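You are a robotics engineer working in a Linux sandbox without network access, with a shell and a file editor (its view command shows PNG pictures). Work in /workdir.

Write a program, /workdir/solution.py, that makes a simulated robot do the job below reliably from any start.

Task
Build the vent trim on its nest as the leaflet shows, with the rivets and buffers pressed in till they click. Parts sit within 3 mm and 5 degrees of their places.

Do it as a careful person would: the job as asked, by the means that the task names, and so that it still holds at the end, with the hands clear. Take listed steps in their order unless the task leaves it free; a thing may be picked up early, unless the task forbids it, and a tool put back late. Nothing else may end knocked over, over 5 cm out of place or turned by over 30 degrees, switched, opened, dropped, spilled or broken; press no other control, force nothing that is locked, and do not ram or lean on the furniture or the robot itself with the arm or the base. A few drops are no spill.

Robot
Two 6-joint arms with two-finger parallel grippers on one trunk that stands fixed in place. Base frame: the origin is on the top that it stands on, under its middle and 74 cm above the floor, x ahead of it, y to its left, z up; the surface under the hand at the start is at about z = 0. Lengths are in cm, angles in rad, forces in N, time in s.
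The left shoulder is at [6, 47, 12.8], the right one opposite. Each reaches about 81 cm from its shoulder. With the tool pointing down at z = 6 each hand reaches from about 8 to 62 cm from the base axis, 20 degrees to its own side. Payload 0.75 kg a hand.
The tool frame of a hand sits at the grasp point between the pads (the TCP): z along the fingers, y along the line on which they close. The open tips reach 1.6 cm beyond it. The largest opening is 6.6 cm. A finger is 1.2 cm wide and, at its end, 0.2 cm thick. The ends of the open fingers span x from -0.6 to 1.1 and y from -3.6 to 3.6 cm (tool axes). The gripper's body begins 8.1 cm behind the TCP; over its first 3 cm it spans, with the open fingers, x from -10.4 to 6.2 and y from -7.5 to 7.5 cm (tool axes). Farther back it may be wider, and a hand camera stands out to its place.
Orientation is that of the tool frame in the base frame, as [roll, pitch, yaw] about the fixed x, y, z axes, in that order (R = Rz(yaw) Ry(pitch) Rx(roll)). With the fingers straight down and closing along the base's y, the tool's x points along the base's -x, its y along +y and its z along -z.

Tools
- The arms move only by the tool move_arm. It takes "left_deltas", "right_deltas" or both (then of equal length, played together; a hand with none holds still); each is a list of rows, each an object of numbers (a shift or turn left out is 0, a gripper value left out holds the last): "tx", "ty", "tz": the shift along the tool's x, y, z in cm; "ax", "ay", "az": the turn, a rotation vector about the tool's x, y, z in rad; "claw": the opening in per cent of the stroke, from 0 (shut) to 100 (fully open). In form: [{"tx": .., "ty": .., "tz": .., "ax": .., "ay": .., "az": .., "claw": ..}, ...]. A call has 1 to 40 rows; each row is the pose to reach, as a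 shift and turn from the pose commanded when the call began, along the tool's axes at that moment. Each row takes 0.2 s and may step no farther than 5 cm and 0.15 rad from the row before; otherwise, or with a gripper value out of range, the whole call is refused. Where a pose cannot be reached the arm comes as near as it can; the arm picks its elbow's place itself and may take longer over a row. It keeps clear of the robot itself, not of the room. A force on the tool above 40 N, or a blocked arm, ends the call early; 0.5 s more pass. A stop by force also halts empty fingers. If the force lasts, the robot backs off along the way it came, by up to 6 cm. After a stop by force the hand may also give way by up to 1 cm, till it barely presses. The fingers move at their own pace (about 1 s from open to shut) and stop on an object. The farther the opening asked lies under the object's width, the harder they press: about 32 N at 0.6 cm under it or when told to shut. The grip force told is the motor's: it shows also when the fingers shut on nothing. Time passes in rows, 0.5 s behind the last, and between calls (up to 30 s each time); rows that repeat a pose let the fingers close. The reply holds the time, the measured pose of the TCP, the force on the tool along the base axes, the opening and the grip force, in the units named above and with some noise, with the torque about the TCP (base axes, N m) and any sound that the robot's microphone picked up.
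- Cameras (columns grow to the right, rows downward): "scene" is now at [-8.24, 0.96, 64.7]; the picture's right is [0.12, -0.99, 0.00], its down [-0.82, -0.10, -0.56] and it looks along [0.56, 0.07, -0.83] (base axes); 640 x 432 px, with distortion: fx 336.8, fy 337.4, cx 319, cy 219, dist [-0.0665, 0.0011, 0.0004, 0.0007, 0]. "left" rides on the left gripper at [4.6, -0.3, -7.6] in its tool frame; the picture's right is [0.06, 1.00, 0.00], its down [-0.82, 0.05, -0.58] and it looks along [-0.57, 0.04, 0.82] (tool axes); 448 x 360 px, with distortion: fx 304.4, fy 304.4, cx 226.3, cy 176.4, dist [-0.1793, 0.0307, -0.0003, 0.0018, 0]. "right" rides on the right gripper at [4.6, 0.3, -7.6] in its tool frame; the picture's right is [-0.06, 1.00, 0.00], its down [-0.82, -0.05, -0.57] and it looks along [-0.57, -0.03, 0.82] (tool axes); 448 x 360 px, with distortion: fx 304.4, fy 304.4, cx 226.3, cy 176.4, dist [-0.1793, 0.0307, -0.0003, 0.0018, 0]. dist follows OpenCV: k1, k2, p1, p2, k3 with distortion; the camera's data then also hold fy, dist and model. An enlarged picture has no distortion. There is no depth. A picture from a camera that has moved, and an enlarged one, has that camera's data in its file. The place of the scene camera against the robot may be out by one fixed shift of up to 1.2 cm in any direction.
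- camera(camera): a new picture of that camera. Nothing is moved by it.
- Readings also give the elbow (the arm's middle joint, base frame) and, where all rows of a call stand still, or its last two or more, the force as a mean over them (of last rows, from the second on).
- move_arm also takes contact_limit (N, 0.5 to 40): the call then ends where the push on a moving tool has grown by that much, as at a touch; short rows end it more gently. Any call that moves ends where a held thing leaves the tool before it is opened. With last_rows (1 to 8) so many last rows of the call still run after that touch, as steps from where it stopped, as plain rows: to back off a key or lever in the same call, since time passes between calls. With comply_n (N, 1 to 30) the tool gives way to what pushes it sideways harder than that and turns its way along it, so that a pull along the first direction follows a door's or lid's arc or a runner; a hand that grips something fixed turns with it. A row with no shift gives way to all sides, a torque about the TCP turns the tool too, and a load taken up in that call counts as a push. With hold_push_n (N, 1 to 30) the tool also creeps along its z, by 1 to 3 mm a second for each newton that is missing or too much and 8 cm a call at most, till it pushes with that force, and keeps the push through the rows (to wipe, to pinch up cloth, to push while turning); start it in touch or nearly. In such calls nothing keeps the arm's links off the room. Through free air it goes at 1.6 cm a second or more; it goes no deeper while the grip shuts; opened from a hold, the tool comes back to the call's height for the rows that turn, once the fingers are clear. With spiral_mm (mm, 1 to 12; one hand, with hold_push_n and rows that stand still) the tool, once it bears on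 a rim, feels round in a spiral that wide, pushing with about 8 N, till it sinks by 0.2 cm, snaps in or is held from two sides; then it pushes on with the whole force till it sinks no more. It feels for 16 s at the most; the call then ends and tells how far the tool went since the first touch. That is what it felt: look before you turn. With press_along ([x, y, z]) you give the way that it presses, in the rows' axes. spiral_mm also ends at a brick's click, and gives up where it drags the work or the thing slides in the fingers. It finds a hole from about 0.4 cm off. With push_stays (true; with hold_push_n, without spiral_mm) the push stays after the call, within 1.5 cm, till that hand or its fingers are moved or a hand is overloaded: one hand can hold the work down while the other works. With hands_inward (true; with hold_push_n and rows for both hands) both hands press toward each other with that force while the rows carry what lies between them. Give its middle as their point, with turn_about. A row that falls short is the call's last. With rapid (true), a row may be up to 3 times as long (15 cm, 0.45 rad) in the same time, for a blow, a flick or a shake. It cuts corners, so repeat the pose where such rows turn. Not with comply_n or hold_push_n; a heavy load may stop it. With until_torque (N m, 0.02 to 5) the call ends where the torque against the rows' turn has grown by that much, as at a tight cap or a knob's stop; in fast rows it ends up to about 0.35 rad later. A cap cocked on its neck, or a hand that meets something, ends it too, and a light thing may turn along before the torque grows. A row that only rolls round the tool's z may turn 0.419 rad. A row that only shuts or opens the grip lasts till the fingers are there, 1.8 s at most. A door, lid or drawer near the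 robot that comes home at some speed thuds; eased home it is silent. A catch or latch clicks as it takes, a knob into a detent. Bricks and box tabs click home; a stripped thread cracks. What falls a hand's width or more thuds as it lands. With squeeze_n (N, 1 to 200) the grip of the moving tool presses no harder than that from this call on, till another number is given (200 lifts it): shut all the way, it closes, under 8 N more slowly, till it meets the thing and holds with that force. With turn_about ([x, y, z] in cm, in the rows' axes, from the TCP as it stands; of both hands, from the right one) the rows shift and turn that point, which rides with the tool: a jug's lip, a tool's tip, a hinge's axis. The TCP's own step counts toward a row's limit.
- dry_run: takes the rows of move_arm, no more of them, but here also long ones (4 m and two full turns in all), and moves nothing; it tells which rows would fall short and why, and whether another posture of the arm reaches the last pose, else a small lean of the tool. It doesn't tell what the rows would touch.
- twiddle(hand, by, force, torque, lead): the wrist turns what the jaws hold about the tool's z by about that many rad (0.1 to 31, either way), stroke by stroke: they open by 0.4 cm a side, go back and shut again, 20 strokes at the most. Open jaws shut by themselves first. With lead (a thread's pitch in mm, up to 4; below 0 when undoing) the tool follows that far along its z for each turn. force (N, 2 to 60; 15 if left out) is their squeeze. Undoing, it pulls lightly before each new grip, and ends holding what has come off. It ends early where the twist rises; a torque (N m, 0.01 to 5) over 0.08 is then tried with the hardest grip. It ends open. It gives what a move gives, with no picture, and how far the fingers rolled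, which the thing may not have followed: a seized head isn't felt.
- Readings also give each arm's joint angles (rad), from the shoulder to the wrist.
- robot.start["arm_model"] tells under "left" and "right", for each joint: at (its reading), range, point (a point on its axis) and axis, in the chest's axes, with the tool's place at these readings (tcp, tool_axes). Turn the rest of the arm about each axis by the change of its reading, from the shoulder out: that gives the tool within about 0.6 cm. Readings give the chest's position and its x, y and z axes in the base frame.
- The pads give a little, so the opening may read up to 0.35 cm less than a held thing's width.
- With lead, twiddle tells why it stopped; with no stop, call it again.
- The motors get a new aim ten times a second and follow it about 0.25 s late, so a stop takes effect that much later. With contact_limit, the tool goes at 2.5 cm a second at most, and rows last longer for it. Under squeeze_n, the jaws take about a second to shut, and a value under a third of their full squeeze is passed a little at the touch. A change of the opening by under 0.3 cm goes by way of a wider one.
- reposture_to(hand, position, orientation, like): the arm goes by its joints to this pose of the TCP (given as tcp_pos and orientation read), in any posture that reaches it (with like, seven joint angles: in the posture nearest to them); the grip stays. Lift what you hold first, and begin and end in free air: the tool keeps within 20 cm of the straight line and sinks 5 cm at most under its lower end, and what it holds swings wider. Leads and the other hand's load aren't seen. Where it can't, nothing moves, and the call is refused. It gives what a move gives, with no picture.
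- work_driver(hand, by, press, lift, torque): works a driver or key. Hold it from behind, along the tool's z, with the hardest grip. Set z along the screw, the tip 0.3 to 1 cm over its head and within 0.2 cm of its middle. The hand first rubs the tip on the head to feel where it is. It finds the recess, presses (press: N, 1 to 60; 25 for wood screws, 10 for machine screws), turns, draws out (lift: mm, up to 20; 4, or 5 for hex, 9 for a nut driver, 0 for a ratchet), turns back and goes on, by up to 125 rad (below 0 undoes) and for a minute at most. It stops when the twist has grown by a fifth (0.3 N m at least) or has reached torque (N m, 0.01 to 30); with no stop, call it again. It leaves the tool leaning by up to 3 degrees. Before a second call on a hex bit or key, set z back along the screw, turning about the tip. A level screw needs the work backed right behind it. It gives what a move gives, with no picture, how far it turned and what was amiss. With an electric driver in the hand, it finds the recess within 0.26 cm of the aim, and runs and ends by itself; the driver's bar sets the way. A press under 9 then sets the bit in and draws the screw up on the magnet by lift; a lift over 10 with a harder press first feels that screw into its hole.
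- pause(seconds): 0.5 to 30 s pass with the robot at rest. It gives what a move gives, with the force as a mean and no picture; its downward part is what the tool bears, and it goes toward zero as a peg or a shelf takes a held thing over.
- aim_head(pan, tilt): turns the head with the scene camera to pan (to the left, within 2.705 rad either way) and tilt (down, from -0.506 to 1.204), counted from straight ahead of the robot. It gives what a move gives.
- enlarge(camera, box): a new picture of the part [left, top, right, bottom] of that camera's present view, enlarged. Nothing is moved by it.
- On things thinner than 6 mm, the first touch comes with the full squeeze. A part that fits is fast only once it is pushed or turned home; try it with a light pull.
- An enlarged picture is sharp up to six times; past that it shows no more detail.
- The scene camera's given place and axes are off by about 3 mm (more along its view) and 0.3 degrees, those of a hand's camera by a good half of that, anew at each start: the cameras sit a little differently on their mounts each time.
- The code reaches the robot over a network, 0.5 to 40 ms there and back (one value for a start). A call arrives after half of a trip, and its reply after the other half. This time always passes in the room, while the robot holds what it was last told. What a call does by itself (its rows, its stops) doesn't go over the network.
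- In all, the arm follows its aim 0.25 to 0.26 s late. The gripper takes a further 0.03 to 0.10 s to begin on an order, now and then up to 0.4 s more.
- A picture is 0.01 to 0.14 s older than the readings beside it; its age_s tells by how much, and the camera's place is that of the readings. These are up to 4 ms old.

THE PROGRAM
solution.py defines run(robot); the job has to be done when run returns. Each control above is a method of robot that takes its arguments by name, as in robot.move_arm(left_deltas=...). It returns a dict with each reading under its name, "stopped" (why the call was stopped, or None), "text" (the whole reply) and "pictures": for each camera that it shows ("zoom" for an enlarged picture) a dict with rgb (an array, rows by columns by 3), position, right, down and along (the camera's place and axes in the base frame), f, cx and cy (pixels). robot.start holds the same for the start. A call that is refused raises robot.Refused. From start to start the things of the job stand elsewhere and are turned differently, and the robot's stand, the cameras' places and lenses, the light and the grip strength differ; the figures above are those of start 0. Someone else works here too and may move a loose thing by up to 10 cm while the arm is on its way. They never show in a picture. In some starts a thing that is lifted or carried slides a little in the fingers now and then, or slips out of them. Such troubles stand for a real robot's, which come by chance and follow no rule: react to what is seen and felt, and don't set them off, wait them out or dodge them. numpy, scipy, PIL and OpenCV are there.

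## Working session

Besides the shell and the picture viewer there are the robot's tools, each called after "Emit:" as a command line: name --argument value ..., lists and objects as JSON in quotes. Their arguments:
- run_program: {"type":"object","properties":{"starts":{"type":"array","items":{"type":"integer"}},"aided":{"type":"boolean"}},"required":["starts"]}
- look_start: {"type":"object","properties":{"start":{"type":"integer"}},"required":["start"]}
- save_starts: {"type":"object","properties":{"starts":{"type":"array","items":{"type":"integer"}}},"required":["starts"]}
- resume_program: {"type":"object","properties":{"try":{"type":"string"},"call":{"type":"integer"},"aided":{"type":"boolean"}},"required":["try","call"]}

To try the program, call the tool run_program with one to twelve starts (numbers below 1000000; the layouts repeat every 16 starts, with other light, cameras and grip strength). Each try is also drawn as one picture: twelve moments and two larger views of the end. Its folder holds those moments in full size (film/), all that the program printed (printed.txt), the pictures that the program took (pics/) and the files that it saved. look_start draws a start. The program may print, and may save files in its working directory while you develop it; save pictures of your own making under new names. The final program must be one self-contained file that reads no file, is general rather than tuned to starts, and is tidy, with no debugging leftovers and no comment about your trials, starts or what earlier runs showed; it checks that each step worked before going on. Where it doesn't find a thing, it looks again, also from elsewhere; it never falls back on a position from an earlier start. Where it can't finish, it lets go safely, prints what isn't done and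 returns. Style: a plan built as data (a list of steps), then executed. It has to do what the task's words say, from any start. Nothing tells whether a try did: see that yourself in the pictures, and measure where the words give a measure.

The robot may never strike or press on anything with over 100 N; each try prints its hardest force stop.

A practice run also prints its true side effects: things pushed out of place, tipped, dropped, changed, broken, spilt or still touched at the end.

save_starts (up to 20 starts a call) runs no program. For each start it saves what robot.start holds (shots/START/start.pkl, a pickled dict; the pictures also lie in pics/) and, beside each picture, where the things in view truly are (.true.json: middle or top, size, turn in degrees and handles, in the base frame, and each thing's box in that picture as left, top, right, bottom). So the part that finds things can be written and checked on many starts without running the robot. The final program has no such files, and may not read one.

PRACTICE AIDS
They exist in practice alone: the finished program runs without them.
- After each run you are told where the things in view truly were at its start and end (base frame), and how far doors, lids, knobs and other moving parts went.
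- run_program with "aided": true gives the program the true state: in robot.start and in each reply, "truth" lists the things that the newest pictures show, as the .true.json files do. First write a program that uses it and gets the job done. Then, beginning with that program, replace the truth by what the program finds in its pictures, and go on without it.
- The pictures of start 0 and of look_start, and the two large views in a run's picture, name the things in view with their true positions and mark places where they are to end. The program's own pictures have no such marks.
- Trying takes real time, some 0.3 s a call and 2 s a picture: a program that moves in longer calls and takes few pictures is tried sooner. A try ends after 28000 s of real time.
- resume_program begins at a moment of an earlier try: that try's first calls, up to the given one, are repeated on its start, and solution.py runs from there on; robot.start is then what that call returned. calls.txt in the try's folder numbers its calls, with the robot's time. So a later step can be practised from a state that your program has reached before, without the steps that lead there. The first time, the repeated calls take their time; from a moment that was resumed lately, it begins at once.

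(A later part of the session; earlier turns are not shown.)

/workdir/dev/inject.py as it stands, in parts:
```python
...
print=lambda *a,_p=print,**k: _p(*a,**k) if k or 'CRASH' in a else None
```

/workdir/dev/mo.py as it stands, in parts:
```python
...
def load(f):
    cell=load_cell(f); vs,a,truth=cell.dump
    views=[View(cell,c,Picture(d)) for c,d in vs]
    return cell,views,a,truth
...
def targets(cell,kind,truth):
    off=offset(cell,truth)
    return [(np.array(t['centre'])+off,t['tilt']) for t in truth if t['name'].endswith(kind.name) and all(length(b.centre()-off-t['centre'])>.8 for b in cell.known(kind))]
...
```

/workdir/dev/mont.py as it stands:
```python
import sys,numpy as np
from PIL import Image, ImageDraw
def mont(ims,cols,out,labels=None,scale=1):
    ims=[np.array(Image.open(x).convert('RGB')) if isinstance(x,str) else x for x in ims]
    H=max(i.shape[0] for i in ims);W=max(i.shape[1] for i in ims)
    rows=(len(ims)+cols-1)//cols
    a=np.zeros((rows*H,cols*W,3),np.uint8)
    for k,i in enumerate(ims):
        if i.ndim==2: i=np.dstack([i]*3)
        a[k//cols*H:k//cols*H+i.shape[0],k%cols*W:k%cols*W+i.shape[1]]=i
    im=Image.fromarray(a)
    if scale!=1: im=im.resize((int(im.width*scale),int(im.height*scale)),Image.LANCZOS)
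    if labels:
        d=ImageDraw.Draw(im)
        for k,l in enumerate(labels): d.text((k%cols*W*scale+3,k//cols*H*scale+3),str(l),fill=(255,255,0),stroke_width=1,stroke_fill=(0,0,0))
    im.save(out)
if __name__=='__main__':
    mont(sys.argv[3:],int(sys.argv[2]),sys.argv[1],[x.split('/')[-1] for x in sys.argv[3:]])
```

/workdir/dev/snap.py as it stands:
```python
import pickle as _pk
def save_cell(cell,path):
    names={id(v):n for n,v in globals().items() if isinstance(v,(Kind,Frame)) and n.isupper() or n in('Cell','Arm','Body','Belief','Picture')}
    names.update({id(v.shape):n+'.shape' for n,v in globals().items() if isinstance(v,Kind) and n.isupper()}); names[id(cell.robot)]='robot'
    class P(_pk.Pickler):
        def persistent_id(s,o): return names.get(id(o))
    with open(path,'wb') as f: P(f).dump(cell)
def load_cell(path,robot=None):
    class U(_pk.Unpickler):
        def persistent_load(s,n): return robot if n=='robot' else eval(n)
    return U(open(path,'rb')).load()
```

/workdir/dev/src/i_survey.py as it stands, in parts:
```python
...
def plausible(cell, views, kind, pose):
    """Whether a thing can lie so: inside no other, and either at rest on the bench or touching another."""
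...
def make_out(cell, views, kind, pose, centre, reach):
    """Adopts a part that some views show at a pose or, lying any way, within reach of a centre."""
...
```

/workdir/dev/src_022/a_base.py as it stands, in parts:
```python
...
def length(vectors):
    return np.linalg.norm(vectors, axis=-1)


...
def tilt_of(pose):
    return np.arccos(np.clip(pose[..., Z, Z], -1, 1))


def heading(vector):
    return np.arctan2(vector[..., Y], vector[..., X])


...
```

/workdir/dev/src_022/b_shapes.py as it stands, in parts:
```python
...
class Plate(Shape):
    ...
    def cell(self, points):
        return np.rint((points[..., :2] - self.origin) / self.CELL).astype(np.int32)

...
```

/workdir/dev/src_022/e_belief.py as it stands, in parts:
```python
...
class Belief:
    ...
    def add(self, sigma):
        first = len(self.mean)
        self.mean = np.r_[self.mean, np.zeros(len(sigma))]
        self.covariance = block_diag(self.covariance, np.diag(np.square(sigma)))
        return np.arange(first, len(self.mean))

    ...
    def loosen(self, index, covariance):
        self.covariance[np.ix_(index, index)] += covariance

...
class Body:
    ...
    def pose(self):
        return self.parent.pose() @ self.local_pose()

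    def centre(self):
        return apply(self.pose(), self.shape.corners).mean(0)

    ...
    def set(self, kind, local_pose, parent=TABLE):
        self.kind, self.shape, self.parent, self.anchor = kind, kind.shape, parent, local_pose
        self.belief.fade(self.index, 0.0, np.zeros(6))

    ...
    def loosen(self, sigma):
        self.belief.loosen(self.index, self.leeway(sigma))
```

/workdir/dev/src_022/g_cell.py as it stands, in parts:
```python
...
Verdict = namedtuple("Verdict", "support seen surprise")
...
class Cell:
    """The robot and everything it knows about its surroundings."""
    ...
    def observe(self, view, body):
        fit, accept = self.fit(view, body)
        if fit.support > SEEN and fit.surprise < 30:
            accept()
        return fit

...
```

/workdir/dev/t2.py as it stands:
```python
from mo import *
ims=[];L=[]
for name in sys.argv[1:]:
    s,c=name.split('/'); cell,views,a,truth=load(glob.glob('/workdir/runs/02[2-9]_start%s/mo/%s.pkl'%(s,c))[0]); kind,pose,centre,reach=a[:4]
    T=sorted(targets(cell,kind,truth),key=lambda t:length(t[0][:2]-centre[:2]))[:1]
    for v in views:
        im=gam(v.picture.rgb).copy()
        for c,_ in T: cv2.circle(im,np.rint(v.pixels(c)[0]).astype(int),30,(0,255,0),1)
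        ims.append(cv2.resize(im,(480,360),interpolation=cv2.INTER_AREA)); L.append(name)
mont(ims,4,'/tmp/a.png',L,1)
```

View /tmp/a.png

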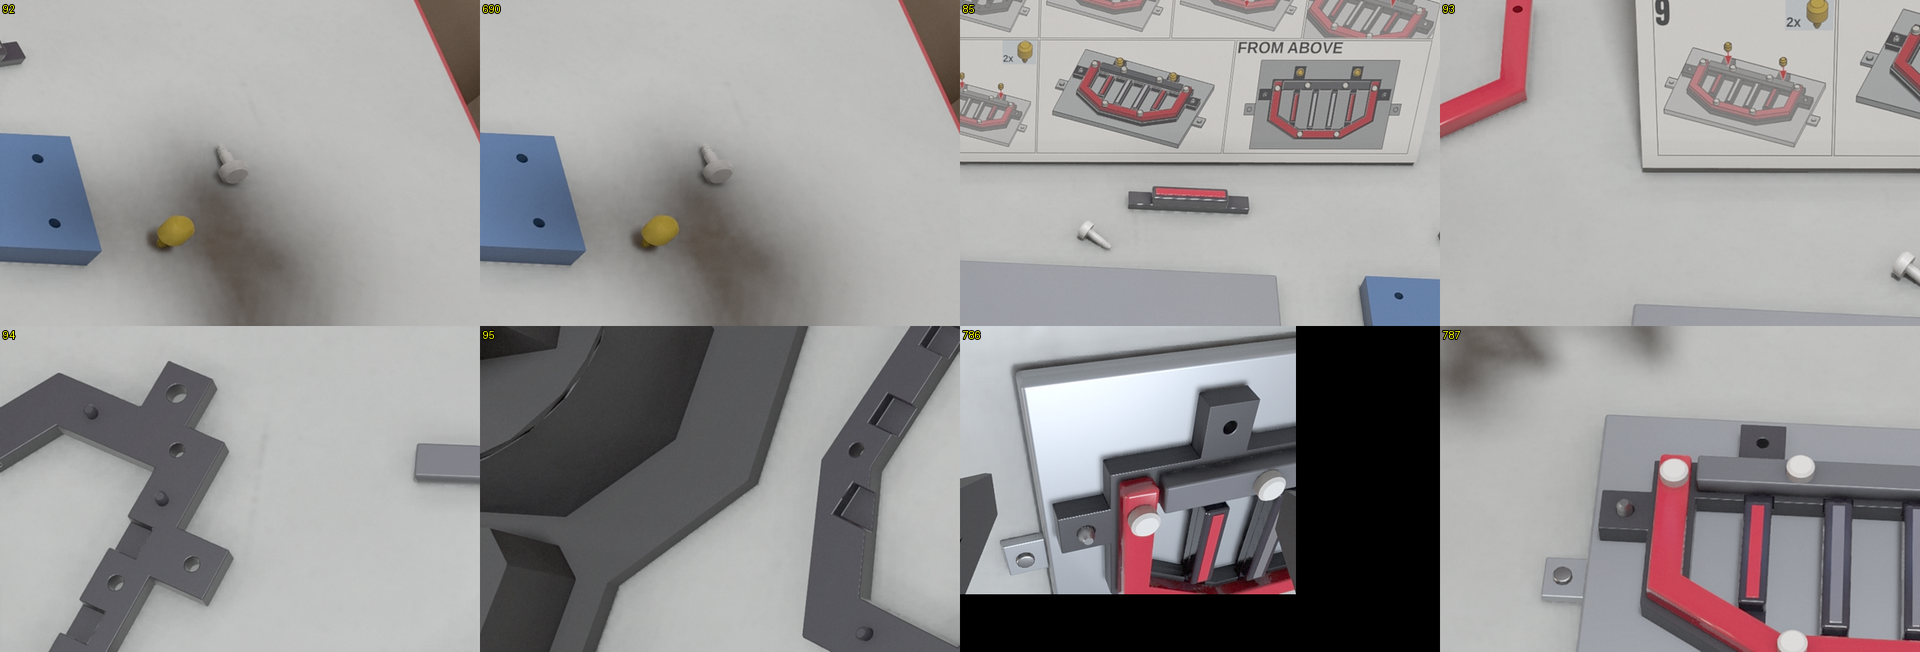

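```bash
cd /workdir/dev; cat > t1.py <<'EOF'
from mo import *
import lib
def d(T): return '%s tilt %.0f yaw %.0f'%(T[:3,3].round(1),np.degrees(tilt_of(T)),np.degrees(heading(T[:3,0])))
def judge(self,views,body,leeway):
    body.loosen(leeway)
    _, _, support, seen, surprise = zip(*[self.observe(view, body) for view in views])
    v=Verdict(np.average(support, weights=np.sqrt(seen) + 1e-9), sum(seen), max(surprise))
    if v.support>.48:
        s='   %s tilt %.0f sup %s seen %s %s'%(body.centre().round(1),np.degrees(tilt_of(body.pose())),np.round(support,2),np.round(seen),plausible(self,views,body.kind,body.pose()))
        if s[:26] not in SEENS: SEENS.add(s[:26]); print(s)
    return v
Cell.judge=judge
for name in sys.argv[1:]:
    SEENS=set()
    s,c=name.split('/'); cell,views,a,truth=load(glob.glob('/workdir/runs/0[2-9]?_start%s/mo/%s.pkl'%(s,c))[0]); kind,pose,centre,reach=a
    print(name,kind.name,sorted(targets(cell,kind,truth),key=lambda t:length(t[0][:2]-centre[:2]))[:1],'last',d(pose)); n=len(cell.bodies)
    make_out(cell,views,*a); print('  =>',[(b.centre().round(1),round(np.degrees(tilt_of(b.pose())))) for b in cell.bodies[n:]])
EOF
export OMP_NUM_THREADS=1 OPENBLAS_NUM_THREADS=1; python3 t1.py 97/186 96/201 > /tmp/1.txt & python3 t1.py 94/787 94/1011; wait; cat /tmp/1.txt; python3 t2.py 97/186 96/201; awk -F'[][ ]' '$2>=201 && $2<=234' ../runs/023_start96/out.txt | grep -E 'examined|TROUBLE|grip|misfit' | cut -c1-150
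```

```text
94/787 rivet [(array([ 39.902, -52.496,   0.492]), 77)] last [35.   6.2  2.5] tilt 0 yaw -90
   [30.6  2.2  1.7] tilt 79 sup [0.38 0.65] seen [3. 1.] False
   [33.1  5.8  2.3] tilt 45 sup [0.78 0.26] seen [2. 3.] False
   [32.4  5.6  2.5] tilt 54 sup [0.   0.56] seen [0. 6.] False
   [34.   5.9  4.7] tilt 45 sup [0.5  0.71] seen [11.  8.] True
   [35.2  6.7  4.4] tilt 51 sup [0.89 0.31] seen [ 4. 10.] False
   [28.3  2.1  4.9] tilt 123 sup [0.   0.61] seen [ 0. 11.] True
   [28.3  2.1  4.8] tilt 122 sup [0.   0.57] seen [ 0. 11.] True
   [28.8  2.2  2.5] tilt 95 sup [0.54 0.57] seen [7. 3.] False
   [29.3  1.2  2.7] tilt 36 sup [0.49 0.46] seen [8. 6.] True
   [33.9  6.1  4.6] tilt 135 sup [0.45 0.57] seen [ 8. 11.] False
   [34.2  6.3  3. ] tilt 32 sup [0.77 0.78] seen [4. 4.] False
   [35.2  6.7  3.3] tilt 52 sup [0.52 0.88] seen [7. 5.] False
   [35.3  6.7  3.3] tilt 58 sup [0.51 0.85] seen [7. 5.] False
  => [(array([34. ,  5.9,  4.7]), 45)]
94/1011 rivet [(array([ 39.883, -52.608,   0.494]), 77)] last [34.8  6.1  5.4] tilt 47 yaw -178
   [33.9  5.8  4.9] tilt 47 sup [0.44 0.7 ] seen [11.  8.] True
   [34.4  6.1  4.2] tilt 41 sup [0.5  0.89] seen [11.  6.] False
   [30.7  2.1  1.7] tilt 77 sup [0.   0.48] seen [0. 1.] False
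   [33.   5.8  2.3] tilt 45 sup [0.95 0.24] seen [1. 3.] False
   [32.3  5.5  2.6] tilt 53 sup [0.   0.54] seen [0. 7.] False
   [33.6  5.7  5.4] tilt 50 sup [0.4  0.72] seen [9. 8.] True
   [33.6  6.   5.3] tilt 41 sup [0.48 0.87] seen [9. 6.] True
   [32.7  2.   3.4] tilt 67 sup [0.39 0.61] seen [10. 10.] False
   [34.2  6.2  3. ] tilt 33 sup [0.83 0.78] seen [4. 4.] False
   [33.3  5.5  5.5] tilt 48 sup [0.42 0.61] seen [8. 9.] False
   [33.   5.5  5.4] tilt 40 sup [0.37 0.63] seen [ 9. 10.] False
   [35.2  6.6  3.3] tilt 51 sup [0.5  0.85] seen [7. 5.] False
   [35.3  6.6  3.3] tilt 57 sup [0.53 0.85] seen [8. 5.] False
  => [(array([33.6,  6. ,  5.3]), 41)]
97/186 long vane [(array([32.973, -2.998,  2.995]), 13)] last [35.4  1.7  5.1] tilt 0 yaw -95
   [32.9 -2.8  3.1] tilt 10 sup [0.6  0.61] seen [49. 43.] True
   [33.1 -3.   3. ] tilt 11 sup [0.57 0.64] seen [49. 42.] True
   [32.9 -2.9  3.1] tilt 11 sup [0.61 0.58] seen [56. 42.] True
   [31.7 -2.1  2. ] tilt 178 sup [0.7  0.31] seen [27. 30.] True
   [32.8 -2.7  2.1] tilt 168 sup [0.61 0.47] seen [32. 30.] True
   [32.8 -2.8  2.2] tilt 169 sup [0.63 0.56] seen [26. 30.] True
   [32.8 -2.8  2.3] tilt 171 sup [0.68 0.45] seen [31. 30.] True
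   [32.7 -2.4  1.7] tilt 107 sup [0.48 0.48] seen [22. 25.] False
   [32.8 -2.9  2.2] tilt 170 sup [0.67 0.58] seen [31. 31.] True
   [32.9 -2.8  2.1] tilt 167 sup [0.59 0.56] seen [33. 29.] True
  => [(array([32.8, -2.8,  2.2]), 170)]
96/201 long vane [(array([35.228,  3.082,  2.954]), 31)] last [35.6  3.1  5.6] tilt 1 yaw -90
   [34.9  3.9  1.9] tilt 0 sup [0.5 0.5] seen [33. 41.] True
   [35.9  3.1  3.4] tilt 3 sup [0.5  0.57] seen [42. 56.] True
   [36.4  3.1  2.2] tilt 4 sup [0.4  0.55] seen [36. 50.] True
   [36.7  3.2  2.2] tilt 3 sup [0.43 0.56] seen [36. 53.] True
   [35.   3.1  3.3] tilt 2 sup [0.48 0.59] seen [41. 56.] True
   [35.1  3.1  3. ] tilt 29 sup [0.61 0.64] seen [39. 42.] True
   [35.5  2.6  2.6] tilt 165 sup [0.56 0.47] seen [34. 33.] True
   [35.   3.1  3.1] tilt 108 sup [0.46 0.58] seen [32. 35.] True
   [36.7  3.   2.6] tilt 88 sup [0.45 0.52] seen [39. 39.] True
   [36.3  3.2  2.7] tilt 170 sup [0.45 0.6 ] seen [30. 32.] True
   [36.3  3.1  2.8] tilt 164 sup [0.46 0.66] seen [29. 28.] True
   [35.4  3.3  2.8] tilt 96 sup [0.45 0.53] seen [32. 28.] True
   [35.1  3.3  2.8] tilt 96 sup [0.5  0.48] seen [32. 28.] True
   [35.2  3.   3.1] tilt 7 sup [0.42 0.54] seen [40. 43.] True
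   [35.3  3.   3.1] tilt 11 sup [0.54 0.43] seen [39. 43.] True
   [35.   2.9  2.5] tilt 172 sup [0.48 0.53] seen [32. 33.] True
   [35.2  2.9  2.5] tilt 174 sup [0.46 0.67] seen [30. 33.] True
   [36.1  3.   3.1] tilt 85 sup [0.42 0.59] seen [33. 40.] True
   [35.4  3.1  2.3] tilt 173 sup [0.47 0.66] seen [31. 32.] True
   [35.3  3.1  2.3] tilt 175 sup [0.49 0.65] seen [32. 33.] True
   [34.6  3.2  3. ] tilt 90 sup [0.36 0.62] seen [40. 39.] True
   [34.6  3.2  3.1] tilt 89 sup [0.37 0.6 ] seen [40. 39.] True
   [35.2  3.3  3.1] tilt 87 sup [0.39 0.61] seen [32. 40.] True
  => [(array([35.1,  3.1,  3. ]), 28)]
[205 364/642]   grip l (2.8,) w 2.76 F 0.0
[207 368/645]   examined long vane 0.76 [35.12  2.79  2.34] tilt 28.5 yaw 82.7 | err [-0.54  0.04 -0.01] tilt 31
[209 370/648]   examined long vane 0.68 [35.12  2.79  2.34] tilt 28.5 yaw 82.7 | err [-0.53  0.04 -0.01] tilt 31
[213 376/655]   examined long vane 0.46 [35.12  2.79  2.34] tilt 28.5 yaw 82.7 | err [-0.63  0.04  0.49] tilt 135
[214 377/658]   grip l (0.0,) w 1.54 F 27.7
[216 379/662]   examined long vane 0.43 [35.11  2.96  5.85] tilt 28.3 yaw 82.7 | err [-0.64  0.3   0.5 ] tilt 129
[221 388/675]   examined long vane 0.37 [35.38  3.04  5.36] tilt 0.4 yaw -90.2 | err [-0.32 -0.06  0.6 ] tilt 100
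[221 388/675] TROUBLE the long vane is not to be seen in the fingers
[222 391/677]   grip l (0.0,) w 1.45 F 28.0
[225 395/684]   examined long vane 0.41 [19.94  4.14  3.69] tilt 0.5 yaw -60.4 | err [-0.36  0.04  0.63] tilt 100
[227 399/688]   grip l (2.23,) w 2.23 F 0.2
[231 401/694]   examined long vane 0.51 [20.08  3.85  0.  ] tilt 0.0 yaw -59.8 | err [-0.32 -0.05  0.04] tilt 90
[234 410/700]   examined long vane 0.40 [20.08  3.85  0.  ] tilt 0.0 yaw -59.8 | err [-0.32 -0.05  0.04] tilt 90
[234 410/700] TROUBLE the long vane is not where it should be
```

View /tmp/a.png

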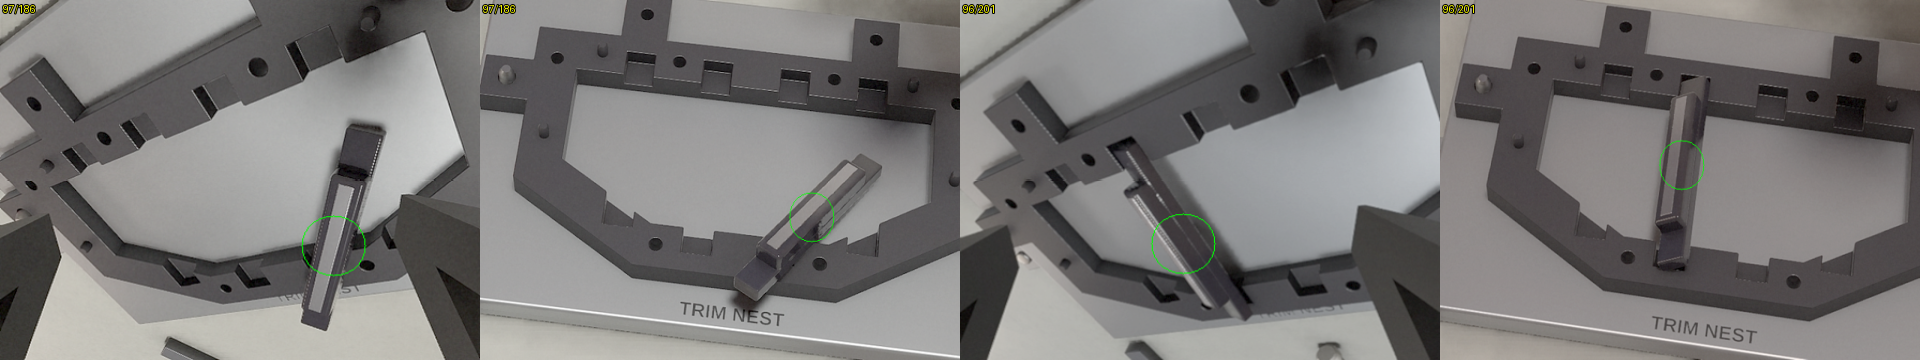

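```bash
cd /workdir/runs; awk -F'[][ ]' '$2>=241 && $2<=384' 023_start96/out.txt | grep -E 'TROUBLE|misfit|== plan|move . 39|examined' | cut -c1-150 | head -50; for s in 88 94 98 100 106 111; do echo -n "$s: vane tries "; grep -cE 'move . 39 ' 023_start$s/out.txt; done
```

```text
[241 424/737] == plan long vane cost 0.7 right w 1.4 lean 10 at [ 56.74 -32.1   -0.  ] tilt 0.0 yaw 144.2 
[246 456/755]   examined long vane 0.79 [ 56.68 -32.09   0.01] tilt 0.0 yaw 144.2 | err [-0.42  0.01 -0.05] tilt 0
[248 458/757]   examined long vane 0.76 [ 56.68 -32.09   0.01] tilt 0.0 yaw 144.2 | err [-0.42  0.01 -0.05] tilt 0
[250 460/759]   examined long vane 0.70 [ 56.68 -32.09   0.01] tilt 0.0 yaw 144.2 | err [-0.42  0.01 -0.05] tilt 0
[253 463/763]   examined long vane 0.78 [ 56.66 -32.07   3.55] tilt 1.1 yaw 143.9 | err [-0.43  0.02 -0.01] tilt 0
[259 475/776]   examined long vane 0.73 [35.54  3.06  5.78] tilt 0.1 yaw 89.8 | err [-0.56  0.06  0.02] tilt 1
[263 479/783]   examined long vane 0.65 [35.88  3.37  3.23] tilt 15.1 yaw 90.9 | err [-0.58 -0.02  0.04] tilt 14
[263 479/783]   misfit long vane 0.14 0.16
[265 490/798]   move r 39 to [35.45  2.97  2.17] lean 10 miss [0.32 0.09 0.73] 16.0 mrad F [1.3 3.2 6. ] w 1.31
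[268 490/802]   examined long vane 0.64 [35.73  3.09  2.4 ] tilt 0.4 yaw 89.9 | err [-0.47 -0.02  0.04] tilt 1
[268 490/802]   misfit long vane 0.38 0.72
[273 495/810]   examined long vane 0.67 [35.11  3.39  3.31] tilt 15.1 yaw 89.0 | err [-0.54  0.    0.02] tilt 14
[273 495/810]   misfit long vane 0.14 0.11
[275 506/821]   move r 39 to [35.45  2.97  2.18] lean 11 miss [0.23 0.11 0.68] 11.1 mrad F [1.2 2.9 4.8] w 1.31
[278 506/825]   examined long vane 0.65 [35.62  3.11  2.4 ] tilt 0.3 yaw 90.0 | err [-0.48  0.01  0.04] tilt 1
[278 506/825]   misfit long vane 0.28 0.71
[284 512/834]   examined long vane 0.67 [35.86  3.35  3.36] tilt 14.8 yaw 91.2 | err [-0.5  -0.04  0.07] tilt 15
[284 512/834]   misfit long vane 0.12 0.07
[286 522/848]   move r 39 to [35.45  2.99  2.19] lean 11 miss [0.24 0.06 0.66] 10.9 mrad F [-2.1 -4.3  2.3] w 1.31
[289 522/852]   examined long vane 0.63 [35.67  3.06  2.38] tilt 0.6 yaw 89.8 | err [-0.54 -0.05  0.02] tilt 1
[289 522/852]   misfit long vane 0.31 0.72
[294 528/859]   examined long vane 0.68 [35.14  3.3   3.43] tilt 15.2 yaw 88.9 | err [-0.51  0.01  0.04] tilt 15
[294 528/859]   misfit long vane 0.16 0.12
[296 538/873]   move r 39 to [35.47  2.99  2.17] lean 11 miss [ 0.21 -0.    0.69] 12.9 mrad F [-2.5 -3.6  1.6] w 1.31
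[299 538/877]   examined long vane 0.64 [35.61  3.02  2.38] tilt 0.7 yaw 89.8 | err [-0.5   0.02  0.02] tilt 1
[299 538/877]   misfit long vane 0.24 0.72
[305 544/887]   examined long vane 0.67 [35.82  3.31  3.38] tilt 14.6 yaw 90.9 | err [-0.54  0.03  0.1 ] tilt 15
[305 544/887]   misfit long vane 0.08 0.06
[307 555/900]   move r 39 to [35.46  2.99  2.17] lean 11 miss [0.21 0.12 0.72] 13.9 mrad F [1.6 1.6 5.7] w 1.31
[310 555/903]   examined long vane 0.63 [35.64  3.12  2.41] tilt 0.7 yaw 90.1 | err [-0.56  0.01  0.05] tilt 1
[310 555/903]   misfit long vane 0.30 0.72
[311 558/905] TROUBLE the long vane does not go into its seat
[316 566/912]   examined long vane 0.77 [24.17 -7.9   3.6 ] tilt 1.0 yaw 0.3 | err [-0.44  0.    0.04] tilt 1
[322 572/918]   examined long vane 0.77 [24.11 -8.    0.07] tilt 0.6 yaw -0.0 | err [-0.5   0.01  0.01] tilt 0
[322 572/918] == plan long vane cost 0.7 left w 1.4 lean -10 at [24.11 -8.    0.07] tilt 0.6 yaw -0.0 
[328 585/924]   examined long vane 0.80 [24.11 -8.    0.06] tilt 0.9 yaw -0.0 | err [-0.5   0.01  0.  ] tilt 0
[330 587/925]   examined long vane 0.77 [24.11 -8.    0.06] tilt 1.0 yaw -0.0 | err [-0.5  0.   0. ] tilt 0
[334 592/928]   examined long vane 0.76 [24.11 -8.    0.06] tilt 0.9 yaw -0.0 | err [-0.5  0.   0. ] tilt 0
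[337 595/931]   examined long vane 0.81 [24.18 -8.22  3.55] tilt 1.0 yaw -0.1 | err [-0.53 -0.01  0.09] tilt 1
[343 600/942]   examined long vane 0.71 [35.34  3.13  5.52] tilt 0.1 yaw 89.8 | err [-0.56  0.03  0.06] tilt 0
[348 604/948]   examined long vane 0.78 [35.84  2.67  3.58] tilt 15.0 yaw 88.7 | err [-0.51 -0.04  0.09] tilt 15
[348 604/948]   misfit long vane 0.10 0.22
[350 615/958]   move l 39 to [35.34  3.01  2.08] lean -10 miss [0.26 0.12 0.74] 10.4 mrad F [-0.4  0.6  3.3] w 1.31
[354 615/963]   examined long vane 0.67 [35.63  3.15  2.45] tilt 0.4 yaw 90.0 | err [-0.47  0.05 -0.01] tilt 1
[354 615/963]   misfit long vane 0.30 0.74
[360 621/972]   examined long vane 0.72 [34.91  2.78  3.41] tilt 14.6 yaw 90.9 | err [-0.44 -0.04  0.03] tilt 16
[360 621/972]   misfit long vane 0.14 0.07
[362 632/983]   move l 39 to [35.35  2.99  2.09] lean -10 miss [ 0.24 -0.03  0.54] 9.9 mrad F [0.9 0.7 2.3] w 1.31
[366 632/987]   examined long vane 0.66 [35.56  3.01  2.24] tilt 1.9 yaw 90.2 | err [-0.57  0.01 -0.02] tilt 2
[366 632/987]   misfit long vane 0.20 0.71
88: vane tries 4
94: vane tries 5
98: vane tries 5
100: vane tries 5
106: vane tries 4
111: vane tries 5
```

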